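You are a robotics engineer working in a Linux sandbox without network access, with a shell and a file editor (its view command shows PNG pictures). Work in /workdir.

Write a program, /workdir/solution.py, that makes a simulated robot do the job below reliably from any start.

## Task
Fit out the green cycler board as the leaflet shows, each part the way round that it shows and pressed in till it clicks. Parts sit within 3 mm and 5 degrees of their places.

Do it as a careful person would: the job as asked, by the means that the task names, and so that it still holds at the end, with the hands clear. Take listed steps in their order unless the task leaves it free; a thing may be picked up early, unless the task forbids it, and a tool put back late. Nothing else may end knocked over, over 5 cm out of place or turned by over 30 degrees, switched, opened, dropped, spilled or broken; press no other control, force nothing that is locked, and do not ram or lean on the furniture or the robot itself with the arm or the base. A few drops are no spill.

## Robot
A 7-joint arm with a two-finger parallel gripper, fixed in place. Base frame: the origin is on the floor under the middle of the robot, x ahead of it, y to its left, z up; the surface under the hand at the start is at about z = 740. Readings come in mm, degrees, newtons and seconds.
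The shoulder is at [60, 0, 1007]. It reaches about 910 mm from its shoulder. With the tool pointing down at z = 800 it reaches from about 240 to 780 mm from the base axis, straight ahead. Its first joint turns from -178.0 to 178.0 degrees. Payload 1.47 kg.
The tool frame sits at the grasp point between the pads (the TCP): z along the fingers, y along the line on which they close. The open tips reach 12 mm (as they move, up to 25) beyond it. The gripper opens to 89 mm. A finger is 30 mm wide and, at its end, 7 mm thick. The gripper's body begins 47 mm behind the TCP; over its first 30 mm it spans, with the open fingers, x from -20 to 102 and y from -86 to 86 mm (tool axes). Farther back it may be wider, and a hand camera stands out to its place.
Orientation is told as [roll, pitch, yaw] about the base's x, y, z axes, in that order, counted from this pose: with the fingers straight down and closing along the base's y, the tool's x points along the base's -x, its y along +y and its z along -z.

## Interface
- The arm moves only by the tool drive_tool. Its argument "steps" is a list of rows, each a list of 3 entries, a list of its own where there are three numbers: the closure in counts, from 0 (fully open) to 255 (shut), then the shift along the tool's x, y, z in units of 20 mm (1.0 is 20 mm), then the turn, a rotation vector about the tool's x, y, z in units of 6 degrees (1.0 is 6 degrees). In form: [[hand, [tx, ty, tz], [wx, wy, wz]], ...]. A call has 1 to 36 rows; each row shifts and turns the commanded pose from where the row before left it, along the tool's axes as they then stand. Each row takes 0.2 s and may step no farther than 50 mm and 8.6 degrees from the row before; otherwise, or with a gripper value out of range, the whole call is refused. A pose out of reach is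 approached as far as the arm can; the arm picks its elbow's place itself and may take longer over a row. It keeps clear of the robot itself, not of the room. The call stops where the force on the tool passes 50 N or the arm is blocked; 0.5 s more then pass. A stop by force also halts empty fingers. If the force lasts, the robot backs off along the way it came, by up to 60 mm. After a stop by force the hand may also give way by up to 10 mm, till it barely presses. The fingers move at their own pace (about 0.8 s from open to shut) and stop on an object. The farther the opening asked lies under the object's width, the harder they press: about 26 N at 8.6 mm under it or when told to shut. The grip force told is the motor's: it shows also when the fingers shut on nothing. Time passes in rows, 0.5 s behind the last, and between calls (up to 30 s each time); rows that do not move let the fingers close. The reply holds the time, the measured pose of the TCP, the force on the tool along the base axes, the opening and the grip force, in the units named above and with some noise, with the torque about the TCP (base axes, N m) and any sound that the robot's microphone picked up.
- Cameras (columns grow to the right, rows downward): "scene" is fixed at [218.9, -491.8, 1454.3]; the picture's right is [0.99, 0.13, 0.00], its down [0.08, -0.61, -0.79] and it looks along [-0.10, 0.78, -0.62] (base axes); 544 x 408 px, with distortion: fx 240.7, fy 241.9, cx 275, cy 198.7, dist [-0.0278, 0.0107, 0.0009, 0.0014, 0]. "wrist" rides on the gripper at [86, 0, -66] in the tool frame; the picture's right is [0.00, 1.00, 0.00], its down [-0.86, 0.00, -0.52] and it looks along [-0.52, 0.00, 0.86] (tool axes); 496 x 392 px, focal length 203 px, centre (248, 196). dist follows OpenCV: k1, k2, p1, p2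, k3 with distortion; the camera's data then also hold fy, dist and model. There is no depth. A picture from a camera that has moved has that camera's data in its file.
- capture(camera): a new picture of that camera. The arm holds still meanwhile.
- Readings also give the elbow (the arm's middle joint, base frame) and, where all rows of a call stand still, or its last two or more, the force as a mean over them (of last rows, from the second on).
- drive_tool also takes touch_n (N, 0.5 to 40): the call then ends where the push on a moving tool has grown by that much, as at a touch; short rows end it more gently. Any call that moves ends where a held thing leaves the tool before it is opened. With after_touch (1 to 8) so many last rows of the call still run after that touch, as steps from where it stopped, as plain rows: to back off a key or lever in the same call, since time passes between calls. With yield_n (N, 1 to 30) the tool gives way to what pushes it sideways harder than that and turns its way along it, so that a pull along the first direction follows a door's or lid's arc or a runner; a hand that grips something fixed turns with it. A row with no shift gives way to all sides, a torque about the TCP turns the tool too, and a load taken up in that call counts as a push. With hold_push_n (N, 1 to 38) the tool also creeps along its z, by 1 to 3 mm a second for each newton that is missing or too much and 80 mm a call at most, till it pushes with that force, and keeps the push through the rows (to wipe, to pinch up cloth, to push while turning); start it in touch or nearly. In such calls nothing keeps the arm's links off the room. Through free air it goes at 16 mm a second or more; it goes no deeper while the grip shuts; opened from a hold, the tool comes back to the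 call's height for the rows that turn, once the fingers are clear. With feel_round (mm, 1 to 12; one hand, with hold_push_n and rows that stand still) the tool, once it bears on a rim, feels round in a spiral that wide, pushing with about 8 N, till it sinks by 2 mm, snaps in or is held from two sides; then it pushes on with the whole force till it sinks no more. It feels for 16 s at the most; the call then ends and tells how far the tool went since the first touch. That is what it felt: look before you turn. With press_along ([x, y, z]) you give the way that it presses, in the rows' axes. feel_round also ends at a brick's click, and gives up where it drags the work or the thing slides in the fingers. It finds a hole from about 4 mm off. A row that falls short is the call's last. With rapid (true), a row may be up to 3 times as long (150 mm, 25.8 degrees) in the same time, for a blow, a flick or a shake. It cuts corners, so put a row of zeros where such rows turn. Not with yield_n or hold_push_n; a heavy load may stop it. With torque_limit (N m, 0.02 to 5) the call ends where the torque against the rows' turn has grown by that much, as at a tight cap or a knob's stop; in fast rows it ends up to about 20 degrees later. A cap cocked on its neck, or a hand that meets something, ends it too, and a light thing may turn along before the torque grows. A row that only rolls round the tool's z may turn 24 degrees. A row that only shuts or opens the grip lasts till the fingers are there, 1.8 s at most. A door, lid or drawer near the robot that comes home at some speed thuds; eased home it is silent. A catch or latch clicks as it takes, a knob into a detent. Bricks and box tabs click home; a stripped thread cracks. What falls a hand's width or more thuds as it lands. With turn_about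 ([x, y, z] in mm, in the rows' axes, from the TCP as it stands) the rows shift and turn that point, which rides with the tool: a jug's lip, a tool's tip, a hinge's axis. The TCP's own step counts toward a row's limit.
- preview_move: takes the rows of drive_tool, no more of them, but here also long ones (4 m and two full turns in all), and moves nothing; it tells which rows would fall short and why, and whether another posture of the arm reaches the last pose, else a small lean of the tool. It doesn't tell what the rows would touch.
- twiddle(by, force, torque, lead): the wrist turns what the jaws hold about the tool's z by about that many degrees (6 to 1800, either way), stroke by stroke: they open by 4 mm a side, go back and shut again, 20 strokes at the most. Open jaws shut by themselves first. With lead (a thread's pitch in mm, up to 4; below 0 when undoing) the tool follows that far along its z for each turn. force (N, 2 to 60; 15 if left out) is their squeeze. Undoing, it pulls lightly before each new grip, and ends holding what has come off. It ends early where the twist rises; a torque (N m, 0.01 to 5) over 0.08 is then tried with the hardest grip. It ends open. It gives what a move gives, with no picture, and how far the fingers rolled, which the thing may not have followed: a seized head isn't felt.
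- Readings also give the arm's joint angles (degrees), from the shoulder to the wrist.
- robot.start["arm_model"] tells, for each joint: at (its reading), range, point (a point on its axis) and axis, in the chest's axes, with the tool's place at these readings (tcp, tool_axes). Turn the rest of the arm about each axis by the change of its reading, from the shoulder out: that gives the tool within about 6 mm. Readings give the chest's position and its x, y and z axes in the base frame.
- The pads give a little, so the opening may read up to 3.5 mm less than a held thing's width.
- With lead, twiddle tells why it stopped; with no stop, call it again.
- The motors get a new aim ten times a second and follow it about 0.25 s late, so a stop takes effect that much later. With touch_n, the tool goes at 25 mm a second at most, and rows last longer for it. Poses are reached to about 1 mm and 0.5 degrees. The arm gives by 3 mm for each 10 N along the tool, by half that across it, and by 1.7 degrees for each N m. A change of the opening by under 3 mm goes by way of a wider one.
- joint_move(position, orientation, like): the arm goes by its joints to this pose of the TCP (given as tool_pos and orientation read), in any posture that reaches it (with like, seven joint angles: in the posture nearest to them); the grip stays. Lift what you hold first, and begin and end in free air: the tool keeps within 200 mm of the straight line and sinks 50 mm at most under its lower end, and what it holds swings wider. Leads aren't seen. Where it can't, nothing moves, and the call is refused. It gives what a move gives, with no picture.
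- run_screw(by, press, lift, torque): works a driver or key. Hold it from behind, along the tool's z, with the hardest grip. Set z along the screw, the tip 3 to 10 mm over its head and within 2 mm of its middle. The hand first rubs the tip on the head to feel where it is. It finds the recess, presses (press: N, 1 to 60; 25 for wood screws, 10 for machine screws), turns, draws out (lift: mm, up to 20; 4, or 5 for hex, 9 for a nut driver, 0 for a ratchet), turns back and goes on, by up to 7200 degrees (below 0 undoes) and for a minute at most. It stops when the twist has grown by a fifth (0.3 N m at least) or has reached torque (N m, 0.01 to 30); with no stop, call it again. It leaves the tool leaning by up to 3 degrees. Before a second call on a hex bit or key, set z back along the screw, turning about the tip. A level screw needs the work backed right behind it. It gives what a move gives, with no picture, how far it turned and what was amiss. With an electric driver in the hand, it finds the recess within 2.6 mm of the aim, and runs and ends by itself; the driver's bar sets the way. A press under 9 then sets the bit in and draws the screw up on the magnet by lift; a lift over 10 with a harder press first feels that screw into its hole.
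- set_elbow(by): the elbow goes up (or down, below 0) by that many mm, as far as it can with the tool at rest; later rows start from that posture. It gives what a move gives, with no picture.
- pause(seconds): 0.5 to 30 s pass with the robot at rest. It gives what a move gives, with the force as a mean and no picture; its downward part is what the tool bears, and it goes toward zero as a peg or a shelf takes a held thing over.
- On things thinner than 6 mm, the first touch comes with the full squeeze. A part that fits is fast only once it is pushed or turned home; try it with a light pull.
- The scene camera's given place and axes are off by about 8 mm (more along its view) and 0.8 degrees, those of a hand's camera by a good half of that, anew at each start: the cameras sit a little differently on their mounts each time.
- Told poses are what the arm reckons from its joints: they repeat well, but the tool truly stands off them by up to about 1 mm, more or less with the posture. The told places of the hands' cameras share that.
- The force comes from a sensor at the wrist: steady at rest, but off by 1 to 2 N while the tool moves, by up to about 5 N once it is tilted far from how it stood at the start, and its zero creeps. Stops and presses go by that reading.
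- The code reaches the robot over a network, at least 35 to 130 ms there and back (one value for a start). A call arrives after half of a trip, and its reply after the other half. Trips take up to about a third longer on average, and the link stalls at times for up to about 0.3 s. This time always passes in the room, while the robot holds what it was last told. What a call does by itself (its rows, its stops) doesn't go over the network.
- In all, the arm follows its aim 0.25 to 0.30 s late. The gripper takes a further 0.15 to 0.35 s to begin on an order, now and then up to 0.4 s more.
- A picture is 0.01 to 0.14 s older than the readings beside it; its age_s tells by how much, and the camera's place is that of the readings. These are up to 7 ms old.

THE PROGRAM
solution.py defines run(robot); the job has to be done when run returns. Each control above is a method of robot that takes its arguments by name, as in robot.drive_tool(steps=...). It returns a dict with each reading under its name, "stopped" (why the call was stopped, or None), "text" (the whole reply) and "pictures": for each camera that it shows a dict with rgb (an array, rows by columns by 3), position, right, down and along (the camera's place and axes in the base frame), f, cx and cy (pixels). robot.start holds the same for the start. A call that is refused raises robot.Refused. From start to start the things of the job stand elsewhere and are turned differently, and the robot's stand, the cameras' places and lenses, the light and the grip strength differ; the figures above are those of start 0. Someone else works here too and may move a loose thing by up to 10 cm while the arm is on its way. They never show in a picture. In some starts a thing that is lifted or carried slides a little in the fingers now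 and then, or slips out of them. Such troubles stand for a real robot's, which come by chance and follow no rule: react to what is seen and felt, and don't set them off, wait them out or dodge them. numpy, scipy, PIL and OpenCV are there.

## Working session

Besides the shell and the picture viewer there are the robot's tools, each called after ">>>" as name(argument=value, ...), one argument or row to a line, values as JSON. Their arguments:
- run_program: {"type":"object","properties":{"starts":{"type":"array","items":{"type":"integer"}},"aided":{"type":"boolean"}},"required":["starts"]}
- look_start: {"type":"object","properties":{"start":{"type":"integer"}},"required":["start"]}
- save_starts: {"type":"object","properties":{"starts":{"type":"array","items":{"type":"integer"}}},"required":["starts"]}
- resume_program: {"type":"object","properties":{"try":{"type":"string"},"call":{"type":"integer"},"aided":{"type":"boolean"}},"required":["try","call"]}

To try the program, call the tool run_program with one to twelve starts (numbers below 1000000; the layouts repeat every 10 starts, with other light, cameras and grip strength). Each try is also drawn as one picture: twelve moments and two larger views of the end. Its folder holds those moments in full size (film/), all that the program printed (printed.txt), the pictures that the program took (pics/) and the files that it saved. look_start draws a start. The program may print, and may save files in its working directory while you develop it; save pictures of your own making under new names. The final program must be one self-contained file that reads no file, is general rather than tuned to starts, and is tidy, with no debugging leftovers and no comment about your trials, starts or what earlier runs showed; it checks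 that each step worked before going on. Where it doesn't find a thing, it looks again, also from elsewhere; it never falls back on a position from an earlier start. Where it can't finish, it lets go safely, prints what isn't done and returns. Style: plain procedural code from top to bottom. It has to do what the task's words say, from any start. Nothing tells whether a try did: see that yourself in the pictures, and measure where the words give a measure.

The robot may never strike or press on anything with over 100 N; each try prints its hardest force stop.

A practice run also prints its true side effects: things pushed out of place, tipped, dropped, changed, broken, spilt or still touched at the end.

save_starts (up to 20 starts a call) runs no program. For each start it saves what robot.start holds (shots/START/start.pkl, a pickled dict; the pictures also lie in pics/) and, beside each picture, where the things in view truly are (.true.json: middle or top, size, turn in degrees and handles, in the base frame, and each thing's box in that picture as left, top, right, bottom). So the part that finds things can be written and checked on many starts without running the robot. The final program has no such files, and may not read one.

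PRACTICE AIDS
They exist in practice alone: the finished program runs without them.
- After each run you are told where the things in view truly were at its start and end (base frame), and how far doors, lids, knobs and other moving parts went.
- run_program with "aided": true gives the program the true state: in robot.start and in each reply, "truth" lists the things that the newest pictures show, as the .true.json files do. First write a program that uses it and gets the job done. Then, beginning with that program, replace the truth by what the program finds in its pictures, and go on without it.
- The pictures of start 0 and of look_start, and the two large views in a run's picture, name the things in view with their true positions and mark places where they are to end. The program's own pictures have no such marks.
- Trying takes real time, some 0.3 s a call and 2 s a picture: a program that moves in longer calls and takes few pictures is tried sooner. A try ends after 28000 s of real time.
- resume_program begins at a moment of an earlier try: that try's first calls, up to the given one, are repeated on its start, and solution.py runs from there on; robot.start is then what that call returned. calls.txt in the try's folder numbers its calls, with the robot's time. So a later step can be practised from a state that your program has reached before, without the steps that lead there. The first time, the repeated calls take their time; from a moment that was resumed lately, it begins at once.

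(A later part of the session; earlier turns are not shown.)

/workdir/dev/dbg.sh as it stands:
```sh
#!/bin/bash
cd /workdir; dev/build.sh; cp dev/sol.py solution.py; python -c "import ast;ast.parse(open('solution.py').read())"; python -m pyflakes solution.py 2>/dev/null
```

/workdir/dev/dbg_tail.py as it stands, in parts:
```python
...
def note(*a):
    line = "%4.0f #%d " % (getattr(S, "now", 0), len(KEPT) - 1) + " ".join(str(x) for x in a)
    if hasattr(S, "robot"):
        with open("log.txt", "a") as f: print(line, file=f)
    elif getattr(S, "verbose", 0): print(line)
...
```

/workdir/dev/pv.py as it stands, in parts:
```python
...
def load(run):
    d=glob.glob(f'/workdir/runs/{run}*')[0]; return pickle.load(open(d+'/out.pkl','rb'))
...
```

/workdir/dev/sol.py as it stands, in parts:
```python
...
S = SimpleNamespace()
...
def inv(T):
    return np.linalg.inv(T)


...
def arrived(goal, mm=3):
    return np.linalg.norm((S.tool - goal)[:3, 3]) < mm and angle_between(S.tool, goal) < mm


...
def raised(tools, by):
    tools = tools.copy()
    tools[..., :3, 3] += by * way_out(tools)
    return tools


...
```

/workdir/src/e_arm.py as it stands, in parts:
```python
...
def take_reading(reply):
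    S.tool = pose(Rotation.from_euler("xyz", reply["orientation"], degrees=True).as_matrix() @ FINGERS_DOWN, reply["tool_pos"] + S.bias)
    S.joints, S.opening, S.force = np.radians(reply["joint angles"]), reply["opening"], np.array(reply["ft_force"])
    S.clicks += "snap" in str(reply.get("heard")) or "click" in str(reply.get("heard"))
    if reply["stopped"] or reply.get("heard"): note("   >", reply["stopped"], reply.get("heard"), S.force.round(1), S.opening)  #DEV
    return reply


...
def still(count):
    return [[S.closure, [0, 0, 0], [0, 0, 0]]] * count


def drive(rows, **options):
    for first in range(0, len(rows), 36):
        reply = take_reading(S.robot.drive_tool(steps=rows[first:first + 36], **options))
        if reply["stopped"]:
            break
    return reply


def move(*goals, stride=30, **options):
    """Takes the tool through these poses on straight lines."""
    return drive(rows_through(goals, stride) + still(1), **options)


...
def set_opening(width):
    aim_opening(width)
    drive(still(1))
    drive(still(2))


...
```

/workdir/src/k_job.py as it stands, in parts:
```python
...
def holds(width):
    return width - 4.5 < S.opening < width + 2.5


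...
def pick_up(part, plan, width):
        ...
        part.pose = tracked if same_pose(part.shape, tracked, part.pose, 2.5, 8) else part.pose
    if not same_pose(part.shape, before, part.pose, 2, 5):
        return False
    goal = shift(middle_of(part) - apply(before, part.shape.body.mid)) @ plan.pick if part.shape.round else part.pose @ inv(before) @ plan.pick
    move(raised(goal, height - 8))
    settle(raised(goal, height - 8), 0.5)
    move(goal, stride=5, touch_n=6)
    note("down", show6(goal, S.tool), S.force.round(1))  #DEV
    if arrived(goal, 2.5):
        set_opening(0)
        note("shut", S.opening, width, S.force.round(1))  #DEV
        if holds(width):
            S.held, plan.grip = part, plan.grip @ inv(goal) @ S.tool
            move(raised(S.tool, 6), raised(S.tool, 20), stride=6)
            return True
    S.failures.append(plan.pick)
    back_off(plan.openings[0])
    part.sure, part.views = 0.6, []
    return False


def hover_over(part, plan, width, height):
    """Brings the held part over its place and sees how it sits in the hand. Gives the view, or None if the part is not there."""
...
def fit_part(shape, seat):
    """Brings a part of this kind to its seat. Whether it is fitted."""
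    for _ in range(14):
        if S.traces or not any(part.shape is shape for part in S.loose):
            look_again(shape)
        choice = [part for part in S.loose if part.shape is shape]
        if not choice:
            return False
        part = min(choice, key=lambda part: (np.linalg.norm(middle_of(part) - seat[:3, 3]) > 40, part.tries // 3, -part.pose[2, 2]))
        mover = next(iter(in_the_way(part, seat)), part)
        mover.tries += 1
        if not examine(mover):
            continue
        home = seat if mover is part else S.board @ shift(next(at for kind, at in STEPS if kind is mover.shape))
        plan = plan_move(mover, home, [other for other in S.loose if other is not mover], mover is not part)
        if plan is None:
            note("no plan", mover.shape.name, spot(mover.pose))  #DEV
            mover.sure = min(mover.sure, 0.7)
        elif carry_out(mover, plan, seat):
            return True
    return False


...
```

>>> resume_program(
  try="016_start45",
  call=168,
)

```text
start 45: the program ran to its end; ended at 381 s after 79 calls; force stops 0; side effects: cycler relay is still touched; picture: runs/021_start45/film.png
truly, at the start (base frame, mm): blue relay middle [328.0, 582.0, 758.0], turned 107.0 degrees; red fuse middle [439.0, 599.0, 744.0], turned 153.0 degrees; terminal block middle [482.0, 106.0, 751.0], turned -133.0 degrees; grey relay middle [332.0, 246.0, 758.0], turned 126.0 degrees; yellow fuse middle [442.0, 518.0, 744.0], turned 81.0 degrees; terminal block middle [843.0, 6.0, 753.0], turned 29.0 degrees; grey relay middle [172.0, 414.0, 758.0], turned -1.0 degrees; blue fuse middle [180.0, 346.0, 744.0], turned -37.0 degrees; terminal block middle [758.0, -77.0, 753.0], turned -114.0 degrees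; blue relay middle [319.0, 452.0, 766.0], turned 135.0 degrees; terminal block middle [644.0, -101.0, 753.0], turned 86.0 degrees; converter module middle [643.0, 91.0, 753.0], turned -139.0 degrees; display module middle [550.0, 58.0, 750.0], turned 132.0 degrees; red knob middle [694.0, 148.0, 748.0], turned 129.0 degrees; white knob middle [528.0, 7.0, 748.0], turned -159.0 degrees; heat sink middle [852.0, 143.0, 751.0], turned 11.0 degrees
truly, at the end (base frame, mm): blue relay middle [472.0, 356.0, 776.0], turned -46.0 degrees; red fuse middle [439.0, 599.0, 744.0], turned 153.0 degrees; terminal block middle [482.0, 106.0, 751.0], turned -133.0 degrees; grey relay middle [542.0, 285.0, 776.0], turned -45.0 degrees; yellow fuse middle [442.0, 518.0, 744.0], turned 81.0 degrees; terminal block middle [843.0, 6.0, 753.0], turned 29.0 degrees; grey relay middle [507.0, 320.0, 776.0], turned -45.0 degrees; blue fuse middle [180.0, 346.0, 744.0], turned -37.0 degrees; terminal block middle [758.0, -77.0, 753.0], turned -114.0 degrees; blue relay middle [328.0, 441.0, 767.0], turned 135.0 degrees; terminal block middle [644.0, -101.0, 753.0], turned 86.0 degrees; converter module middle [643.0, 91.0, 753.0], turned -139.0 degrees; display module middle [550.0, 58.0, 750.0], turned 132.0 degrees; red knob middle [694.0, 148.0, 748.0], turned 129.0 degrees; white knob middle [528.0, 7.0, 748.0], turned -159.0 degrees; heat sink middle [852.0, 143.0, 751.0], turned 11.0 degrees
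  lift [0.4 6.4 8.5] [-0.4  1.1 -4. ] [-0.1  0.   0. ] 27.1 
no 180
  lift [ 0.1 -7.8  7.4] [-0.1  0.1 -4.2] [-0.1  0.1 -0. ] 26.9 
  lift [-6.4 -0.4  7.5] [-0.4  0.6 -3.9] [-0.1  0.1 -0.1] 26.9 
('side', 17) [13.6 -0.5 -1. ] [-4.6  0.4  3. ] [-0.2  0.  -0.1] 26.9 
('side', 22) [18.7 -1.  -1.3] [-4.4 -1.   3.3] [-0.1  0.1 -0.1] 26.9 
('side', 25) [18.8 -1.  -1.4] [-8.3 -0.6  3.5] [-0.2  0.1 -0.1] 26.9 
('side', 28) [19.  -1.1 -1.5] [-11.1  -0.9   3.8] [-0.2  0.1 -0.1] 26.9 
('side', 31) [19.1 -1.1 -1.6] [-15.1   0.7   3.3] [-0.1  0.1 -0.1] 26.9 
('side', 34) [19.2 -1.1 -1.6] [-18.7   0.4   3.8] [-0.2  0.1 -0.2] 26.9 
up [19.6 -0.9  0.5] [-18.1   2.1  -0.3] [-0.1  0.4 -0.2] 26.9 
  lift [15.3 -1.1  4.4] [ 0.1  0.1 -4.1] [-0.2  0.  -0. ] 26.9 
('jerk', 15) [15.1 -0.6 14.1] [-0.4  1.7 -4.3] [-0.2  0.1 -0. ] 26.9 
('jerk', 30) [15.5 -0.5 28.4] [-0.4  0.8 -5.1] [0.  0.2 0. ] 26.9 
('jerk', 50) [15.5 -0.9 47.9] [-0.1  1.1 -5.3] [-0.   0.2  0. ] 26.9
```

```bash
cd /workdir/runs; python - <<'E'
import cv2,numpy as np,glob
ims=[cv2.resize(cv2.imread(f'021_start45/p{n}.png')[180:290,190:310],None,fx=3.3,fy=3.3,interpolation=cv2.INTER_CUBIC) for n in (1,3,4)]
im=np.hstack(ims); cv2.imwrite('/tmp/a.png',(255*(im/255.)**.6).astype('u1'))
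E
```

```text
(no output)
```

View /tmp/a.png

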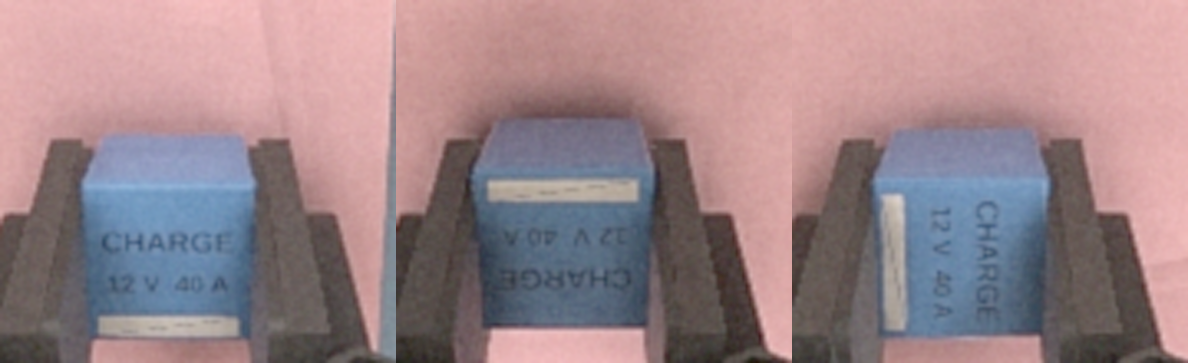

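```bash
cd /workdir
python - <<'E'
p='/workdir/src/k_job.py'; s=open(p).read()
s=s.replace('''    if arrived(goal, 2.5):
        set_opening(0)
        note("shut", S.opening, width, S.force.round(1))  #DEV
        if holds(width):
            S.held, plan.grip = part, plan.grip @ inv(goal) @ S.tool
            move(raised(S.tool, 6), raised(S.tool, 20), stride=6)
            return True
''','''    if arrived(goal, 2.5):
        idle = S.force[2]
        set_opening(0)
        note("shut", S.opening, width, S.force.round(1))  #DEV
        if holds(width):
            S.held, plan.grip, start = part, plan.grip @ inv(goal) @ S.tool, S.tool
            move(raised(start, 6), raised(start, 14), stride=4)
            drive(still(2))
            note("lifted", S.opening, S.force.round(1))  #DEV
            if S.force[2] > idle - 2.2:
                return True
            move(start, stride=4, touch_n=8)
            part.tries = 99
''')
s=s.replace('''        if not choice:
            return False
''','''        if not choice or min(part.tries for part in choice) > 90:
            return False
''')
open(p,'w').write(s)
p='/workdir/src/e_arm.py'; s=open(p).read()
s=s.replace('''note("   >", reply["stopped"], reply''','''note("   >", str(reply["stopped"]).split(";")[0].replace("the force on the tool", "F")[:70], reply''')
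open(p,'w').write(s)
E
sed -i 's/MAX_HITS, MAX_TIME, MAX_PICS = .*/MAX_HITS, MAX_TIME, MAX_PICS = 1, 1800, 150/' dev/dbg_tail.py; dev/dbg.sh
```

```text
(no output)
```

>>> run_program(
  starts=[42,43,46,48,41],
)

```text
start 42: the program ran to its end; ended at 1014 s after 689 calls; force stops 1, the hardest at 50 N; side effects: cycler leaflet is still touched; picture: runs/022_start42/film.png
truly, at the start (base frame, mm): blue relay middle [430.0, 118.0, 758.0], turned -175.0 degrees; red fuse middle [216.0, 311.0, 744.0], turned -93.0 degrees; terminal block middle [514.0, 40.0, 753.0], turned 15.0 degrees; grey relay middle [299.0, 251.0, 758.0], turned -131.0 degrees; yellow fuse middle [169.0, 339.0, 744.0], turned -37.0 degrees; terminal block middle [484.0, 70.0, 753.0], turned -7.0 degrees; grey relay middle [337.0, 362.0, 758.0], turned 130.0 degrees; blue fuse middle [387.0, 584.0, 744.0], turned 129.0 degrees; terminal block middle [718.0, -35.0, 753.0], turned -82.0 degrees; blue relay middle [153.0, 479.0, 758.0], turned 89.0 degrees; green fuse middle [122.0, 413.0, 744.0], turned 142.0 degrees; terminal block middle [382.0, 225.0, 753.0], turned 136.0 degrees; converter module middle [699.0, 144.0, 760.0], turned -45.0 degrees; display module middle [606.0, 147.0, 752.0], turned 52.0 degrees; red knob middle [533.0, 175.0, 764.0], turned -107.0 degrees; white knob middle [499.0, 276.0, 764.0], turned -49.0 degrees
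truly, at the end (base frame, mm): blue relay middle [542.0, 285.0, 776.0], turned -45.0 degrees; red fuse middle [399.0, 353.0, 774.0], turned 135.0 degrees; terminal block middle [436.0, 250.0, 771.0], turned -45.0 degrees; grey relay middle [472.0, 356.0, 776.0], turned -45.0 degrees; yellow fuse middle [434.0, 318.0, 774.0], turned 135.0 degrees; terminal block middle [401.0, 285.0, 771.0], turned -45.0 degrees; grey relay middle [507.0, 320.0, 776.0], turned -46.0 degrees; blue fuse middle [470.0, 283.0, 774.0], turned 135.0 degrees; terminal block middle [472.0, 214.0, 771.0], turned -45.0 degrees; blue relay middle [436.0, 391.0, 776.0], turned -45.0 degrees; green fuse middle [505.0, 247.0, 774.0], turned 135.0 degrees; terminal block middle [366.0, 320.0, 771.0], turned -45.0 degrees; converter module middle [600.0, 230.0, 768.0], turned -45.0 degrees; display module middle [606.0, 147.0, 752.0], turned 52.0 degrees; red knob middle [630.0, 88.0, 765.0], turned -10.0 degrees; heat sink middle [818.0, 168.0, 751.0], turned -31.0 degrees
ABORT hits 1 t 1014 pics 91

start 43: the program ran to its end; ended at 363 s after 233 calls; force stops 1, the hardest at 50 N; side effects: cycler fuse is still touched; picture: runs/022_start43/film.png
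truly, at the start (base frame, mm): blue relay middle [375.0, 102.0, 758.0], turned 56.0 degrees; red fuse middle [491.0, 11.0, 744.0], turned 126.0 degrees; terminal block middle [812.0, -152.0, 753.0], turned -60.0 degrees; grey relay middle [455.0, 446.0, 758.0], turned -4.0 degrees; yellow fuse middle [324.0, 128.0, 744.0], turned 139.0 degrees; terminal block middle [531.0, -34.0, 753.0], turned -20.0 degrees; grey relay middle [221.0, 229.0, 758.0], turned 134.0 degrees; blue fuse middle [386.0, 206.0, 747.0], turned -24.0 degrees; terminal block middle [598.0, -133.0, 753.0], turned 30.0 degrees; blue relay middle [263.0, 190.0, 758.0], turned -151.0 degrees; green fuse middle [431.0, 56.0, 744.0], turned 109.0 degrees; terminal block middle [728.0, 40.0, 748.0], turned -127.0 degrees; converter module middle [769.0, 3.0, 760.0], turned -45.0 degrees; display module middle [916.0, 63.0, 750.0], turned 143.0 degrees; red knob middle [568.0, -73.0, 748.0], turned -167.0 degrees; white knob middle [631.0, -172.0, 748.0], turned 58.0 degrees
truly, at the end (base frame, mm): blue relay middle [613.0, 144.0, 776.0], turned -44.0 degrees; red fuse middle [469.0, 212.0, 774.0], turned 135.0 degrees; terminal block middle [812.0, -152.0, 753.0], turned -60.0 degrees; grey relay middle [542.0, 214.0, 776.0], turned -45.0 degrees; yellow fuse middle [324.0, 128.0, 744.0], turned 139.0 degrees; terminal block middle [531.0, -34.0, 753.0], turned -20.0 degrees; grey relay middle [578.0, 179.0, 776.0], turned -45.0 degrees; blue fuse middle [386.0, 206.0, 747.0], turned -24.0 degrees; terminal block middle [598.0, -133.0, 753.0], turned 30.0 degrees; blue relay middle [507.0, 250.0, 776.0], turned -45.0 degrees; terminal block middle [728.0, 40.0, 748.0], turned -127.0 degrees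; converter module middle [769.0, 3.0, 760.0], turned -45.0 degrees; red knob middle [568.0, -73.0, 748.0], turned -167.0 degrees; white knob middle [631.0, -172.0, 748.0], turned 58.0 degrees; heat sink middle [829.0, -57.0, 761.0], turned -45.0 degrees; relay holder middle [352.0, 310.0, 748.0], turned -45.0 degrees
ABORT hits 1 t 363 pics 37

start 46: the program ran to its end; ended at 208 s after 112 calls; force stops 1, the hardest at 59 N; side effects: cycler leaflet is still touched; picture: runs/022_start46/film.png
truly, at the start (base frame, mm): blue relay middle [373.0, 524.0, 758.0], turned -137.0 degrees; red fuse middle [165.0, 308.0, 744.0], turned -67.0 degrees; terminal block middle [728.0, -177.0, 753.0], turned 47.0 degrees; grey relay middle [450.0, 490.0, 758.0], turned -34.0 degrees; yellow fuse middle [181.0, 363.0, 744.0], turned -111.0 degrees; terminal block middle [549.0, -28.0, 753.0], turned 34.0 degrees; grey relay middle [368.0, 145.0, 753.0], turned -161.0 degrees; blue fuse middle [245.0, 221.0, 744.0], turned 69.0 degrees; terminal block middle [465.0, 65.0, 753.0], turned -113.0 degrees; blue relay middle [324.0, 499.0, 758.0], turned 18.0 degrees; green fuse middle [332.0, 157.0, 744.0], turned 161.0 degrees; terminal block middle [717.0, 91.0, 753.0], turned -122.0 degrees; converter module middle [835.0, -52.0, 753.0], turned -133.0 degrees; display module middle [716.0, -40.0, 760.0], turned -45.0 degrees; red knob middle [875.0, -6.0, 748.0], turned 16.0 degrees; white knob middle [449.0, 12.0, 748.0], turned -39.0 degrees
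truly, at the end (base frame, mm): blue relay middle [373.0, 524.0, 758.0], turned -137.0 degrees; red fuse middle [165.0, 308.0, 744.0], turned -67.0 degrees; grey relay middle [445.0, 509.0, 758.0], turned -57.0 degrees; yellow fuse middle [181.0, 363.0, 744.0], turned -111.0 degrees; terminal block middle [549.0, -28.0, 753.0], turned 34.0 degrees; grey relay middle [368.0, 145.0, 753.0], turned -161.0 degrees; blue fuse middle [245.0, 221.0, 744.0], turned 69.0 degrees; terminal block middle [465.0, 65.0, 753.0], turned -113.0 degrees; blue relay middle [471.0, 284.0, 777.0], turned -46.0 degrees; green fuse middle [332.0, 157.0, 744.0], turned 161.0 degrees; display module middle [716.0, -40.0, 760.0], turned -45.0 degrees; white knob middle [449.0, 12.0, 748.0], turned -39.0 degrees; cycler board leaflet middle [594.0, 328.0, 890.0], turned -67.0 degrees; relay holder middle [317.0, 345.0, 748.0], turned -45.0 degrees; white plug middle [228.0, 458.0, 746.0], turned -45.0 degrees; white plug middle [192.0, 494.0, 746.0], turned -45.0 degrees
ABORT hits 1 t 208 pics 25

start 48: the program ran to its end; ended at 290 s after 171 calls; force stops 1, the hardest at 57 N; side effects: cycler leaflet is still touched; picture: runs/022_start48/film.png
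truly, at the start (base frame, mm): blue relay middle [412.0, 619.0, 758.0], turned 93.0 degrees; red fuse middle [330.0, 271.0, 744.0], turned 174.0 degrees; terminal block middle [894.0, 145.0, 753.0], turned 88.0 degrees; grey relay middle [414.0, 445.0, 758.0], turned -131.0 degrees; yellow fuse middle [353.0, 219.0, 744.0], turned -52.0 degrees; terminal block middle [565.0, -48.0, 753.0], turned 59.0 degrees; grey relay middle [370.0, 400.0, 758.0], turned -125.0 degrees; blue fuse middle [190.0, 328.0, 744.0], turned 48.0 degrees; terminal block middle [780.0, 24.0, 753.0], turned -126.0 degrees; blue relay middle [194.0, 507.0, 758.0], turned 18.0 degrees; green fuse middle [96.0, 504.0, 744.0], turned -138.0 degrees; terminal block middle [624.0, -104.0, 753.0], turned 86.0 degrees; converter module middle [519.0, 86.0, 750.0], turned -139.0 degrees; display module middle [777.0, 152.0, 755.0], turned 31.0 degrees; red knob middle [650.0, 220.0, 764.0], turned 112.0 degrees; white knob middle [450.0, 66.0, 748.0], turned 81.0 degrees
truly, at the end (base frame, mm): blue relay middle [412.0, 619.0, 758.0], turned 93.0 degrees; red fuse middle [330.0, 271.0, 744.0], turned 174.0 degrees; terminal block middle [894.0, 145.0, 753.0], turned 88.0 degrees; grey relay middle [472.0, 356.0, 776.0], turned -45.0 degrees; yellow fuse middle [353.0, 219.0, 744.0], turned -52.0 degrees; terminal block middle [565.0, -48.0, 753.0], turned 59.0 degrees; grey relay middle [507.0, 320.0, 776.0], turned -45.0 degrees; blue fuse middle [190.0, 328.0, 744.0], turned 48.0 degrees; terminal block middle [780.0, 24.0, 753.0], turned -126.0 degrees; blue relay middle [436.0, 391.0, 776.0], turned -45.0 degrees; green fuse middle [96.0, 504.0, 744.0], turned -138.0 degrees; terminal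 block middle [624.0, -104.0, 753.0], turned 86.0 degrees; converter module middle [519.0, 86.0, 750.0], turned -139.0 degrees; display module middle [777.0, 152.0, 755.0], turned 31.0 degrees; red knob middle [650.0, 220.0, 764.0], turned 112.0 degrees; white knob middle [450.0, 66.0, 748.0], turned 81.0 degrees
ABORT hits 1 t 290 pics 31

start 41: the program ran to its end; ended at 1309 s after 881 calls; force stops 0; side effects: none; picture: runs/022_start41/film.png
truly, at the start (base frame, mm): blue relay middle [334.0, 633.0, 758.0], turned 33.0 degrees; red fuse middle [397.0, 209.0, 744.0], turned -90.0 degrees; terminal block middle [775.0, 19.0, 753.0], turned -172.0 degrees; grey relay middle [145.0, 472.0, 758.0], turned -175.0 degrees; yellow fuse middle [377.0, 254.0, 748.0], turned -26.0 degrees; terminal block middle [369.0, 157.0, 753.0], turned -145.0 degrees; grey relay middle [325.0, 197.0, 758.0], turned 172.0 degrees; blue fuse middle [377.0, 395.0, 748.0], turned -168.0 degrees; terminal block middle [431.0, 139.0, 753.0], turned -72.0 degrees; blue relay middle [279.0, 271.0, 758.0], turned 164.0 degrees; green fuse middle [384.0, 544.0, 744.0], turned -112.0 degrees; terminal block middle [493.0, 94.0, 753.0], turned -147.0 degrees; converter module middle [781.0, 95.0, 760.0], turned -131.0 degrees; display module middle [508.0, 16.0, 750.0], turned -59.0 degrees; red knob middle [698.0, -6.0, 765.0], turned -10.0 degrees; white knob middle [665.0, -25.0, 765.0], turned -27.0 degrees
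truly, at the end (base frame, mm): blue relay middle [542.0, 285.0, 776.0], turned -45.0 degrees; red fuse middle [397.0, 210.0, 744.0], turned -90.0 degrees; terminal block middle [366.0, 320.0, 771.0], turned -46.0 degrees; grey relay middle [507.0, 320.0, 776.0], turned -45.0 degrees; yellow fuse middle [376.0, 254.0, 748.0], turned -27.0 degrees; terminal block middle [401.0, 285.0, 771.0], turned -46.0 degrees; grey relay middle [471.0, 354.0, 777.0], turned -45.0 degrees; blue fuse middle [379.0, 394.0, 748.0], turned -157.0 degrees; terminal block middle [472.0, 214.0, 771.0], turned -45.0 degrees; blue relay middle [406.0, 382.0, 773.0], turned -130.0 degrees; green fuse middle [505.0, 247.0, 774.0], turned -45.0 degrees; terminal block middle [436.0, 250.0, 771.0], turned -45.0 degrees; converter module middle [779.0, 96.0, 760.0], turned -131.0 degrees; display module middle [508.0, 16.0, 750.0], turned -59.0 degrees; red knob middle [698.0, -6.0, 765.0], turned -10.0 degrees; white knob middle [665.0, -25.0, 765.0], turned -27.0 degrees
Not done: the red fuse at (-125, -8) on the board.
Not done: the yellow fuse at (-75, -8) on the board.
Not done: the blue fuse at (-25, -8) on the board.
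ABORT hits 0 t 1309 pics 152
```

```bash
cd /workdir; cat > dev/lg.sh <<'E'
#!/bin/bash
# compact log: lg.sh RUN START [from-regex]
cat /workdir/runs/$1_start$2/log.txt | grep -v "changed by as much\|sank and bears.* snap\| down \[\| board \[" | sed 's/\[ */[/g; s/  */ /g; s/\. / /g; s/\.\]/]/g; s/-0 /0 /g' | cut -c1-190
E
chmod +x dev/lg.sh; dev/lg.sh 022 42 | awk '/step 4 /{p=1} p'; for s in 43 46 48; do echo == $s; dev/lg.sh 022 $s | tail -13; done
```

```text
 465 #44 ==== step 4 red fuse
 465 #44 plan red fuse 7.9 seat [-220 -164 5] t90 y132 tilt 60.0 30.0 [39 39] carry 2.0 press 5.4
 473 #45 track [-0.9 0.3 -0.1 0.2] c0.86 e0.75
 473 #45 refit red fuse 5 [-220 -164 5] t90 y-48 c0.84 e0.66 lead 0.60
 478 #45 shut 28.8 28.8 [0.1 -0.2 1.5]
 481 #45 lifted 28.8 [0.1 -0.4 0.4]
 487 #46 in hand [0.4 0 -0.1 0.2 0 0 ] c0.54 e0.70 [0.5 1.1 -0.4 0.3 0 0 ] c0.56 e0.73 
 495 #47 track [-0.4 0.3 0 0 ] c0.92 e0.91
 495 #47 plan red fuse 9.3 seat [-315 -27 21] t90 y120 tilt 40.0 50.0 [39 39] carry 2.1 press 6.0
 503 #48 track [0.2 0 0.2 0.5] c0.79 e0.63
 510 #48 shut 28.8 28.8 [0.1 -0.5 0.7]
 513 #48 lifted 28.8 [0.2 -0.5 0.6]
 514 #48 refused 0 0
 514 #48 refused 0 40
 520 #49 in hand [0 0.1 0 -0.5 0 0 ] c0.49 e0.98 [0 2.2 -1.4 9.6 0 0 ] c0.95 e0.68 
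 527 #49 touch [-0.1 -1 7.4 0 0.2 -0.2] [0.5 0.4 -1.2]
 531 #49 pushed [-0.6 1.8 1.2 9.9 -0.2 -0.4] [0.7 -0.1 0.4] 1
 536 #50 standing [0 0 0.5 0 0 -179.9] c0.29 e0.82
 536 #50 ==== step 5 yellow fuse
 536 #50 plan yellow fuse 11.3 rest [-278 -176 5] t90 y-171 tilt 1.0 0.0 [39 39] carry 0.8 press 1.8
 544 #51 track [-0.1 -0.1 -0.3 0.2] c0.93 e0.70
 544 #51 refit yellow fuse 5 [-278 -176 5] t91 y-171 c0.86 e0.70 lead 0.52
 550 #51 shut 28.8 28.8 [0.1 -0.5 0.9]
 553 #51 lifted 28.8 [0.1 -0.5 0.4]
 558 #52 in hand [0.1 -0.2 -0.2 1 0 0 ] c0.96 e0.57 [-0.1 7.6 -7.1 -4.2 0 0 ] c0.96 e0.62 
 566 #53 track [-0.1 -0.5 -0.2 0.3] c0.86 e0.66
 566 #53 plan yellow fuse 7.5 seat [-315 -27 21] t90 y120 tilt 60.0 30.0 [39 39] carry 2.0 press 5.4
 575 #54 track [-0.9 0.1 -0.2 0.3] c0.77 e0.66
 579 #54 shut 28.8 28.8 [0 -0.5 0.9]
 582 #54 lifted 28.8 [0 -0.7 0.7]
 589 #55 in hand [-0.2 0 -0.4 0.8 0 0 ] c1.41 e0.69 [0 1.7 -0.7 4 0 0 ] c1.42 e0.86 slid
 592 #55 touch [0.6 0.3 11.1 0 0.3 -0.2] [0.1 -0.5 1 ]
 595 #55 pushed [0.4 2.7 -0.2 2.6 0.3 -0.1] [0.3 0 1.5] 1
 600 #56 standing [-0.2 0 0.6 0.1 -0.2 0 ] c0.94 e0.87
 600 #56 ==== step 6 blue fuse
 600 #56 plan blue fuse 11.3 rest [-297 141 5] t90 y-6 tilt 0.0 0.0 [39 39] carry 0.8 press 1.8
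 608 #57 track [0.3 0 -0.5 0.8] c0.68 e0.60
 608 #57 refit blue fuse 5 [-297 142 4] t88 y174 c0.83 e0.73 lead 0.40
 616 #57 shut 28.8 28.8 [0 -0.1 1.6]
 619 #57 lifted 28.8 [0.1 -0.3 0.4]
 626 #58 in hand [0.1 -0.2 -0.2 1.1 0 0 ] c0.65 e0.66 [-0.1 6.4 -6.2 -4.7 0 0 ] c0.59 e0.73 
 634 #59 track [-0.1 -0.3 -0.3 0.4] c0.64 e0.67
 634 #59 plan blue fuse 7.5 seat [-319 -23 21] t90 y150 tilt 60.0 30.0 [39 39] carry 2.0 press 5.4
 643 #60 track [-0.8 -0.3 -0.1 0.3] c0.70 e0.71
 648 #60 shut 28.8 28.8 [0.1 -0.2 0.9]
 651 #60 lifted 28.8 [0.2 -0.2 0.4]
 660 #61 in hand [0.3 0.1 -0.2 0.8 0 0 ] c1.53 e0.56 [0.3 0.5 -0.3 3.4 0 0 ] c1.51 e0.67 slid
 667 #61 touch [0.4 0.7 5.5 0.2 0 -0.1] [0.5 -0.1 -0.1]
 670 #61 pushed [0.5 1.7 -0.3 6.5 -0.2 0.2] [0.9 -0.1 0.3] 1
 675 #62 standing [0.2 0 0.4 0 0.1 0 ] c0.81 e0.81
 675 #62 ==== step 7 green fuse
 675 #62 plan green fuse 11.8 rest [-362 -167 5] t91 y-173 tilt 1.0 0.0 [39 39] carry 1.1 press 2.4
 686 #63 track [-0.2 -0.3 -0.2 0.2] c0.75 e0.87
 686 #63 refit green fuse 5 [-362 -167 5] t91 y-173 c0.78 e0.69 lead 0.49
 695 #63 shut 28.8 28.8 [0 -0.4 1 ]
 697 #63 lifted 28.8 [-0.1 -0.3 0.4]
 706 #64 in hand [0.1 0 0.4 1 0 0 ] c0.02 e0.66 [-0.5 -5.1 6.2 -1.4 0 0 ] c0.05 e0.70 
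 714 #65 track [-0.2 0 0.2 0.3] c0.27 e0.41
 721 #66 refit green fuse 1 [-319 -23 20] t91 y-30 c0.71 e0.77 lead 0.16
 728 #67 refit green fuse 2 [-320 -24 21] t91 y150 c0.56 e0.71 lead 0.27
 728 #67 plan green fuse 7.6 seat [-320 -24 21] t91 y150 tilt 61.0 30.0 [39 39] carry 2.0 press 5.4
 736 #68 track [-0.7 0.2 -0.2 0.3] c0.63 e0.87
 740 #68 shut 28.8 28.8 [0 -0.2 1.1]
 743 #68 lifted 28.8 [-0.1 -0.3 0.5]
 750 #69 in hand [0.2 0.1 -0.1 0.6 0 0 ] c1.45 e0.59 [0.4 0.6 0 5.5 0 0 ] c1.46 e0.74 slid
 757 #69 touch [0.3 0.9 6.7 0.3 0.1 0.1] [0.6 -0.1 0.1]
 762 #69 pushed [0.7 2.7 0 9.6 0.3 0.4] [-0.1 -0.2 0.9] 1
 766 #70 standing [0.1 0 0.3 0.1 0.1 0 ] c0.93 e0.70
 766 #70 ==== step 8 terminal block
 766 #70 plan terminal block 0.9 seat [-45 -111 8] t1 y-178 tilt 1.0 0.0 [27 27] carry 0.4 press 0.9
 774 #71 track [0.1 0.1 -0.1 0.3] c0.80 e0.75
 774 #71 refit terminal block 5 [-45 -111 8] t0 y-178 c0.80 e0.74 lead 0.56
 779 #71 shut 16.8 16.7 [-0.1 -0.3 0.6]
 782 #71 lifted 16.8 [0.1 -0.4 0.5]
 790 #72 in hand [0 -0.4 -0.2 0 0.2 0 ] c0.88 e0.54 [2.8 -0.5 -2.5 0 1.1 0 ] c0.91 e0.70 slid
 796 #72 touch [-0.3 1.5 6.3 0 0 0.1] [0.1 -0.6 0.9]
 801 #72 pushed [2.9 0.2 -1.8 -0.2 0.8 0 ] [1.1 -0.7 0.6] 1
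 805 #73 standing [0 0.1 1.5 0 -0.1 0 ] c0.93 e0.72
 805 #73 ==== step 9 terminal block
 805 #73 plan terminal block 0.9 seat [136 -148 8] t1 y38 tilt 1.0 0.0 [27 27] carry 0.4 press 0.9
 811 #74 track [0 0 0 0.2] c0.77 e0.68
 811 #74 refit terminal block 5 [136 -148 8] t1 y37 c0.84 e0.65 lead 0.52
 817 #74 shut 17.2 16.7 [0 -0.5 0.9]
 819 #74 lifted 17.2 [-0.2 -0.4 0.5]
 825 #75 in hand [0 0.2 -0.1 0 -0.2 0 ] c0.24 e0.49 [3.4 0 -3.4 0 2.4 0 ] c0.22 e0.68 slid
 828 #75 touch [0 0.2 6 -0.1 -0.1 0.2] [-0.3 -0.8 1 ]
 832 #75 pushed [3.4 -0.2 -2.3 -0.3 0.6 0.2] [1.3 -0.8 0.9] 1
 837 #76 standing [0 0.1 1.3 0 -0.1 -0.1] c0.61 e0.70
 837 #76 ==== step 10 terminal block
 837 #76 plan terminal block 1.2 seat [178 -148 9] t1 y61 tilt 1.0 0.0 [27 27] carry 0.5 press 1.0
 843 #77 track [0.1 -0.2 -0.1 0.5] c0.81 e0.76
 843 #77 refit terminal block 5 [177 -148 9] t2 y60 c0.82 e0.69 lead 0.52
 852 #77 shut 17.2 16.7 [-0.2 -0.5 0.5]
 855 #77 lifted 16.8 [-0.1 -0.4 0.4]
 861 #78 in hand [0.1 -0.1 -0.1 0 0.4 0 ] c0.57 e0.41 [-0.1 -0.5 0.7 0 3.9 0 ] c0.69 e0.74 slid
 868 #78 touch [-1.1 0.5 2.4 -0.1 0.3 0 ] [0 -1.3 1.3]
 884 #78 > stopped in row 10: it sank and bears again, or is held from two sides None [-0.6 -0.4 1 ] 17.2
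 884 #78 pushed [-0.1 0.3 0.7 0.5 -2.4 0.1] [-0.6 -0.4 1 ] 1
 889 #79 standing [0.1 0 1.6 0 0.2 0 ] c0.85 e0.67
 895 #79 pressed on [-0.3 -1 0 -0.2 0 0.1] [-11.3 -8 28.5] 1
 901 #80 standing [0 0 1.1 0 0.2 0.1] c0.87 e0.74
 901 #80 ==== step 11 terminal block
 901 #80 plan terminal block 1.7 seat [375 -56 8] t2 y-36 tilt 2.0 0.0 [27 27] carry 0.8 press 1.7
 909 #81 track [0.2 0 0.1 0.7] c0.89 e0.79
 909 #81 refit terminal block 5 [376 -56 8] t1 y-36 c0.80 e0.62 lead 0.48
 918 #81 shut 17.2 16.7 [0.1 -0.3 0.5]
 921 #81 lifted 17.2 [-0.2 -0.3 0.5]
 926 #82 in hand [-0.1 -0.2 -0.1 0 -0.2 0 ] c0.31 e0.47 [3.2 -0.3 -2.7 0 1.3 0 ] c0.35 e0.56 slid
 932 #82 touch [0.5 0.3 6.2 0.2 -0.2 -0.1] [0.5 -1.1 1.1]
 935 #82 pushed [2.8 0.2 -1.9 0.7 0.5 -0.2] [0.1 -1.3 0.1] 1
 940 #83 standing [0 0.1 1.5 0 -0.1 -0.1] c0.67 e0.65
 940 #83 ==== step 12 converter
 947 #84 refit converter 5 [235 56 17] t1 y0 c1.02 e0.71 lead 0.11
 955 #85 refit converter 5 [235 56 17] t1 y0 c1.03 e0.69 lead 0.10
 966 #86 refit converter 5 [235 56 17] t1 y0 c1.03 e0.68 lead 0.10
 966 #86 plan converter 1.1 seat [235 56 17] t1 y0 tilt 1.0 0.0 [46 46] carry 0.6 press 1.1
 976 #87 track [-0.1 0.2 0.1 0.6] c0.94 e0.77
 976 #87 refit converter 5 [235 56 17] t1 y0 c1.02 e0.69 lead 0.10
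 982 #87 shut 35.9 35.8 [-0.3 -0.4 0.8]
 985 #87 lifted 35.9 [-0.2 -0.4 -0.2]
 990 #88 in hand [0.2 -0.4 -0.1 0.1 0.1 -0.1] c0.78 e0.82 [1.8 -0.2 -1.7 0 -0.9 -0.1] c0.79 e0.77 
 996 #88 touch [-0.1 -0.3 5.5 0.4 -0.2 0.2] [-0.1 -0.3 0.1]
1000 #88 pushed [-0.4 -0.1 0.2 -0.7 0 0.2] [0.2 -0.1 0.5] 1
1005 #89 standing [-0.1 0.1 0.6 -0.2 -0.2 0 ] c0.91 e0.87
1005 #89 ==== step 13 heat sink
1005 #89 plan heat sink 2.3 seat [291 161 7] t1 y-159 tilt 20.0 20.0 [44 44] carry 0.7 press 1.4
1014 #89 > stopped in row 4: F passed its limit at 50 N (the readings are from af None [-1.1 -0.2 -0.2] 48.3
1014 #90 ABORT hits 1 t 1014 pics 91
1014 #90 end; cpu 85 fitted 13
== 43
 325 #33 ==== step 4 red fuse
 325 #33 plan red fuse 9.7 seat [31 -139 4] t88 y171 tilt 38.0 50.0 [39 39] carry 2.1 press 6.0
 337 #34 track [-1 0.3 0 0.1] c1.08 e0.89
 337 #34 refit red fuse 5 [31 -140 4] t90 y-9 c0.82 e0.65 lead 0.37
 344 #34 shut 28.9 28.8 [-1.1 1.2 0 ]
 347 #34 lifted 28.9 [-0.8 1.4 -0.7]
 348 #34 refused 0 0
 348 #34 refused 0 40
 354 #35 in hand [-0.2 0 -0.4 0 0 0 ] c0.46 e0.32 [0 -3.4 -2.1 2.7 0 0 ] c1.52 e0.81 slid
 360 #35 touch [-1 -0.8 7.8 -0.2 0 -0.1] [-0.2 -0.1 -1.9]
 363 #35 > stopped in row 10: F passed its limit at 50 N (the readings are from a snap [-2.5 -1.4 0 ] 29.2
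 363 #36 ABORT hits 1 t 363 pics 37
 363 #36 end; cpu 59 fitted 4
== 46
 168 #21 track [0.2 -0.2 -0.2 0.6] c0.93 e0.68
 168 #21 refit blue relay 5 [-381 93 11] t1 y63 c0.72 e0.63 lead 0.28
 175 #21 shut 27.1 26.7 [-0.6 -0.6 -0.2]
 178 #21 lifted 27.1 [0 -0.4 -0.6]
 184 #22 in hand [0.1 -0.3 -0.1 -0.5 0 0 ] c0.78 e0.69 [0.1 -1 0.3 -0.9 0 0 ] c0.77 e0.72 
 191 #22 touch [0.1 -0.5 10.1 0 0.2 0.1] [-0.1 -0.6 -0.3]
 195 #22 pushed [0.2 -0.1 0.6 -0.4 0 -0.2] [0.1 -0.5 -0.2] 1
 200 #23 standing [0 -0.1 1.4 -0.2 0 0 ] c0.96 e0.68
 200 #23 ==== step 1 grey relay
 200 #23 plan grey relay 0.6 seat [-285 175 11] t0 y11 tilt 0.0 0.0 [37 37] carry 0.4 press 0.6
 208 #23 > F passed its limit at 59 N (the readings are from after the stop) None [-3.2 -2.8 4.3] 37.2
 208 #24 ABORT hits 1 t 208 pics 25
 208 #24 end; cpu 53 fitted 1
== 48
 250 #27 track [0.5 -0.1 0 0.4] c1.06 e0.76
 250 #27 refit grey relay 5 [-173 7 12] t47 y-80 c0.84 e0.69 lead 0.22
 257 #27 shut 26.8 26.7 [0.2 -0.1 0.2]
 260 #27 lifted 26.8 [0.1 0.2 -0.1]
 268 #28 in hand [-0.2 -0.1 0.1 1.1 0 0 ] c0.84 e0.67 [-0.2 -0.2 -0.3 2.7 0 0 ] c0.85 e0.72 
 276 #28 touch [0.1 -0.2 6.9 0.1 -0.1 -0.1] [0.8 0.2 -2.1]
 280 #28 pushed [0 0 0.8 -0.9 0.1 0 ] [0.7 0.7 -0.7] 1
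 285 #29 standing [0.1 0.1 1.1 -0.2 0 0 ] c0.65 e0.73
 285 #29 ==== step 3 blue relay
 285 #29 plan blue relay 0.6 seat [-303 190 11] t2 y138 tilt 2.0 0.0 [37 37] carry 0.4 press 0.6
 290 #29 > F passed its limit at 57 N (the readings are from after the stop) None [-5.9 -11.3 4.7] 35.9
 290 #30 ABORT hits 1 t 290 pics 31
 290 #30 end; cpu 49 fitted 3
```

```bash
cd /workdir; dev/lg.sh 022 41 | grep -v "lifted\| track \|shut 2[678]\|shut 1[67]" | awk '/step 8 /{exit} 1' | cut -c1-150
```

```text
 123 #20 stock 17 30 [1.4 1.2 8.1 0.2 -0.5 0.5]
 123 #20 ==== step 0 blue relay
 123 #20 plan blue relay 0.6 seat [-152 -151 10] t0 y-151 tilt 0.0 0.0 [37 37] carry 0.4 press 0.6
 159 #21 refit blue relay 5 [-152 -150 10] t1 y-151 c0.96 e0.71 lead 0.32
 176 #22 in hand [0 0 0.3 0.3 0 0 ] c0.99 e0.63 [0 0.2 0.5 1.1 0 0 ] c0.99 e0.66 
 183 #22 touch [0 -0.1 6.8 0 0.2 -0.1] [0 0.3 -0.1]
 186 #22 pushed [0.1 0.1 1.1 -0.2 0 -0.1] [0.5 0.3 0.2] 1
 191 #23 standing [-0.1 0 0.9 0.1 -0.1 0 ] c1.03 e0.86
 191 #23 ==== step 1 grey relay
 191 #23 plan grey relay 0.6 seat [-66 -171 10] t1 y-143 tilt 1.0 0.0 [37 37] carry 0.4 press 0.6
 198 #24 refit grey relay 5 [-66 -171 10] t1 y-143 c0.91 e0.73 lead 0.20
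 218 #25 in hand [0.3 -0.1 -0.2 0 1.1 0 ] c0.61 e0.80 [0.6 -0.1 -0.5 0 1.7 0 ] c0.62 e0.82 
 225 #25 touch [0.6 -0.2 6.2 0.1 0.2 -0.2] [0.3 0.2 -1.1]
 230 #25 pushed [0.5 -0.3 0.4 -0.3 0.2 -0.3] [-0.4 -0.4 0.1] 1
 235 #26 standing [0 0 0.3 0.1 -0.2 0 ] c0.45 e0.75
 235 #26 ==== step 2 grey relay
 235 #26 plan grey relay 0.8 seat [-389 -104 10] t1 y-130 tilt 1.0 0.0 [37 37] carry 0.4 press 0.6
 242 #27 refit grey relay 5 [-390 -104 10] t2 y-130 c1.04 e0.67 lead 0.19
 260 #28 in hand [0.3 0.1 0.3 0 0.3 0 ] c0.72 e0.65 [0.3 0.2 0.4 0 0.8 0 ] c0.77 e0.68 
 265 #28 touch [0.8 0 6.4 0.1 0.1 -0.2] [1.6 -1.1 -1.5]
 269 #28 pushed [0.5 -0.1 0.3 0.4 0.1 0 ] [-0.3 -0.9 0.4] 1
 274 #29 standing [0 -0.1 0.4 0 -0.3 0.1] c0.56 e0.76
 274 #29 ==== step 3 blue relay
 274 #29 plan blue relay 0.8 seat [-369 144 10] t1 y78 tilt 1.0 0.0 [37 37] carry 0.4 press 0.6
 283 #30 refit blue relay 5 [-369 144 10] t1 y78 c0.99 e0.69 lead 0.33
 302 #31 in hand [0 0.3 -0.1 -0.6 0 0 ] c0.61 e0.77 [0 0.7 -0.5 -1.5 0 0 ] c0.60 e0.77 
 308 #31 touch [-0.2 0 9.2 0.1 0.3 -0.4] [-0.5 -0.1 0.1]
 312 #31 pushed [-0.5 0.1 0.1 -0.9 0.1 0 ] [-0.5 0.3 -0.2] 1
 317 #32 standing [0 -0.1 0.9 0 0 0.1] c0.96 e0.80
 317 #32 ==== step 4 red fuse
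 317 #32 plan red fuse 13.3 seat [-21 -107 4] t90 y134 tilt 60.0 30.0 [34 39] carry 2.8 press 8.5
 326 #32 > None pop [0 -0.1 0.4] 34.0
 328 #33 refit red fuse 5 [-21 -107 5] t92 y-45 c0.61 e0.70 lead 0.57
 346 #33 ==== step 5 yellow fuse
 346 #33 plan yellow fuse 10.7 seat [-72 -89 8] t99 y19 tilt 50.0 50.0 [39 39] carry 2.1 press 6.0
 355 #34 refit yellow fuse 5 [-72 -89 8] t99 y-161 c0.79 e0.66 lead 0.32
 373 #34 ==== step 6 blue fuse
 373 #34 plan blue fuse 16.0 rest [-166 4 8] t98 y58 tilt 38.0 30.0 [43 39] carry 2.4 press 7.6
 382 #35 refit blue fuse 5 [-165 4 8] t98 y58 c0.83 e0.67 lead 0.27
 401 #36 refit blue fuse 1 [-166 4 9] t102 y58 c0.85 e0.74 lead 0.03
 408 #37 refit blue fuse 2 [-166 4 8] t97 y57 c0.66 e0.62 lead 0.17
 408 #37 plan blue fuse 17.3 rest [-166 4 8] t97 y57 tilt 27.0 20.0 [43 39] carry 2.9 press 10.1
 432 #39 refit blue fuse 1 [-165 4 10] t112 y55 c0.89 e0.63 lead 0.01
 439 #40 refit blue fuse 2 [-166 4 8] t96 y-123 c0.67 e0.63 lead 0.22
 439 #40 plan blue fuse 17.7 rest [-166 4 8] t96 y-123 tilt 7.0 0.0 [45 39] carry 1.6 press 5.4
 454 #42 refit blue fuse 2 [-166 4 9] t100 y58 c0.63 e0.53 lead 0.10
 461 #43 refit blue fuse 3 [-166 4 8] t97 y57 c0.59 e0.55 lead 0.18
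 461 #43 plan blue fuse 17.4 rest [-166 4 8] t97 y57 tilt 8.0 0.0 [45 39] carry 1.2 press 3.7
 476 #44 shut 32.8 28.8 [-0.2 -0.2 0.7]
 486 #45 refit blue fuse 1 [-163 5 9] t103 y68 c0.84 e0.82 lead 0.07
 493 #46 refit blue fuse 2 [-163 5 9] t100 y67 c0.67 e0.69 lead 0.23
 493 #46 plan blue fuse 15.1 rest [-163 5 9] t100 y67 tilt 4.0 10.0 [43 39] carry 1.1 press 2.7
 506 #48 refit blue fuse 2 [-163 5 9] t98 y68 c0.53 e0.53 lead 0.15
 514 #49 refit blue fuse 3 [-163 5 9] t98 y-113 c0.50 e0.52 lead 0.16
 521 #50 refit blue fuse 4 [-163 5 9] t99 y-112 c0.54 e0.57 lead 0.25
 521 #50 plan blue fuse 15.5 rest [-163 5 9] t99 y-112 tilt 5.0 10.0 [38 39] carry 1.9 press 6.4
 538 #52 refit blue fuse 2 [-163 5 9] t98 y-112 c0.54 e0.55 lead 0.24
 546 #53 refit blue fuse 3 [-163 5 9] t98 y-113 c0.50 e0.54 lead 0.16
 546 #53 plan blue fuse 14.9 rest [-163 5 9] t98 y-113 tilt 5.0 10.0 [43 39] carry 1.9 press 6.4
 561 #55 refit blue fuse 2 [-163 5 9] t98 y68 c0.51 e0.55 lead 0.28
 570 #56 refit blue fuse 3 [-163 5 9] t98 y67 c0.49 e0.54 lead 0.25
 570 #56 plan blue fuse 14.9 rest [-163 5 9] t98 y67 tilt 5.0 10.0 [43 39] carry 1.9 press 6.4
 585 #58 refit blue fuse 2 [-163 5 9] t97 y68 c0.53 e0.55 lead 0.23
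 593 #59 refit blue fuse 3 [-163 5 9] t98 y-113 c0.49 e0.53 lead 0.15
 600 #60 refit blue fuse 4 [-163 5 9] t99 y67 c0.54 e0.57 lead 0.25
 600 #60 plan blue fuse 15.5 rest [-163 5 9] t99 y67 tilt 6.0 10.0 [38 39] carry 1.9 press 6.4
 616 #62 refit blue fuse 2 [-163 5 9] t97 y-111 c0.53 e0.52 lead 0.13
 625 #63 refit blue fuse 3 [-163 5 9] t98 y68 c0.50 e0.52 lead 0.16
 631 #64 refit blue fuse 4 [-163 5 9] t99 y-113 c0.53 e0.58 lead 0.27
 631 #64 plan blue fuse 14.9 rest [-163 5 9] t99 y-113 tilt 5.0 10.0 [43 39] carry 1.9 press 6.4
 648 #66 refit blue fuse 2 [-163 5 9] t98 y-112 c0.53 e0.53 lead 0.13
 656 #67 refit blue fuse 3 [-163 5 9] t98 y-113 c0.50 e0.53 lead 0.15
 656 #67 plan blue fuse 14.9 rest [-163 5 9] t98 y-113 tilt 5.0 10.0 [43 39] carry 1.9 press 6.4
 671 #69 refit blue fuse 2 [-163 5 9] t98 y-112 c0.53 e0.55 lead 0.22
 680 #70 refit blue fuse 3 [-163 5 9] t98 y67 c0.49 e0.54 lead 0.15
 680 #70 plan blue fuse 14.9 rest [-163 5 9] t98 y67 tilt 5.0 10.0 [43 39] carry 1.9 press 6.4
 695 #72 refit blue fuse 2 [-163 5 9] t98 y68 c0.53 e0.54 lead 0.16
 704 #73 refit blue fuse 3 [-163 5 9] t98 y68 c0.50 e0.53 lead 0.14
 704 #73 plan blue fuse 14.9 rest [-163 5 9] t98 y68 tilt 4.0 10.0 [43 39] carry 1.9 press 6.4
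 718 #75 refit blue fuse 2 [-163 5 9] t98 y68 c0.53 e0.52 lead 0.12
 727 #76 refit blue fuse 3 [-163 5 9] t98 y67 c0.49 e0.52 lead 0.16
 733 #77 refit blue fuse 4 [-163 5 9] t99 y-112 c0.53 e0.58 lead 0.23
 733 #77 plan blue fuse 14.7 rest [-163 5 9] t99 y-112 tilt 6.0 10.0 [43 39] carry 1.9 press 6.4
 740 #78 ==== step 7 green fuse
 740 #78 plan green fuse 15.4 rest [-275 115 5] t91 y113 tilt 1.0 0.0 [37 42] carry 3.1 press inf
 750 #79 refit green fuse 5 [-275 114 5] t91 y-67 c0.84 e0.76 lead 0.65
 757 #79 shut 32.0 31.9 [0.5 -0.6 1.1]
 768 #80 in hand [0.1 -0.5 0.3 0 0 0.8] c0.29 e0.73 [-3.4 -3.5 0.1 0 0 -1.3] c0.31 e0.82 slid
 782 #82 refit green fuse 1 [-265 -12 20] t90 y-90 c0.82 e0.85 lead 0.38
 790 #83 refit green fuse 2 [-266 -12 22] t90 y-90 c0.79 e0.77 lead 0.23
 790 #83 plan green fuse 7.5 seat [-266 -12 22] t90 y-90 tilt 60.0 30.0 [39 39] carry 2.0 press 5.4
 806 #84 shut 29.2 28.8 [-0.1 -0.4 0.5]
 815 #85 in hand [0.1 0 -0.1 0.2 0 0 ] c-1.71 e0.35 [0 -5.6 -3 -2.3 0 0 ] c1.46 e0.74 slid
 822 #85 touch [-0.9 -0.1 11.1 -0.1 -0.1 0.1] [0.1 -0.3 1.1]
 831 #85 pushed [-0.3 -5.9 0 -9.4 0.1 0.1] [-0.3 -0.9 1.7] 1
 835 #86 standing [0.2 0 0.3 0 0.1 0 ] c1.03 e0.68
```

```bash
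cd /workdir; awk '$1>=317 && $1<=500' runs/022_start41/log.txt | grep "down\|shut\|lifted\|>" | cut -c1-130; python - <<'E'
import cv2,numpy as np,glob
ims=[]
for s in (42,46,48):
    f=cv2.imread(f'/workdir/runs/022_start{s}/film.png'); ims.append(cv2.resize(f[600:,40:600],None,fx=.75,fy=.75,interpolation=cv2.INTER_AREA))
import pickle
r2=[cv2.resize(pickle.load(open(f'/workdir/runs/022_start{s}/out.pkl','rb'))['views'][-1]['rgb'][:,:,::-1],ims[0].shape[1::-1]) for s in (42,46,48)]
cv2.imwrite('/tmp/a.png',np.vstack([np.hstack(ims),np.hstack(r2)]))
E
```

```text
 326 #32    > None pop [ 0.  -0.1  0.4] 34.0
 336 #33 down [ 1.7  0.7 -1.3  0.2  0.2  0.1] [ 0.9 -0.8  4.6]
 338 #33 shut 28.8 28.8 [-0.3 -0.6  3.6]
 341 #33 lifted 28.8 [-0.1 -0.2  0.4]
 362 #34 down [ 0.4  0.1 -0.  -0.3 -0.3 -0.2] [-0.1  0.2  0.4]
 364 #34 shut 28.8 28.8 [0.1 0.1 0.5]
 367 #34 lifted 29.2 [-1.1 -0.9 -4.4]
 369 #34    > stopped in row 5: F changed by as much as was asked None [-0.2  0.   0.5] 29.2
 390 #35    > stopped in row 3: F changed by as much as was asked None [2.2 2.7 1.7] 43.6
 390 #35 down [  8.4  -1.9 -13.2   1.   -0.1  -0. ] [2.2 2.7 1.7]
 423 #38    > stopped in row 3: F changed by as much as was asked None [1.6 2.3 0.4] 43.6
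 423 #38 down [ -3.2   1.7 -10.9  -1.    0.1  -0.1] [1.6 2.3 0.4]
 473 #44 down [ 0.2 -0.5  0.1  0.1 -0.   0.2] [-0.4  0.   0.7]
 476 #44 shut 32.8 28.8 [-0.2 -0.2  0.7]
```

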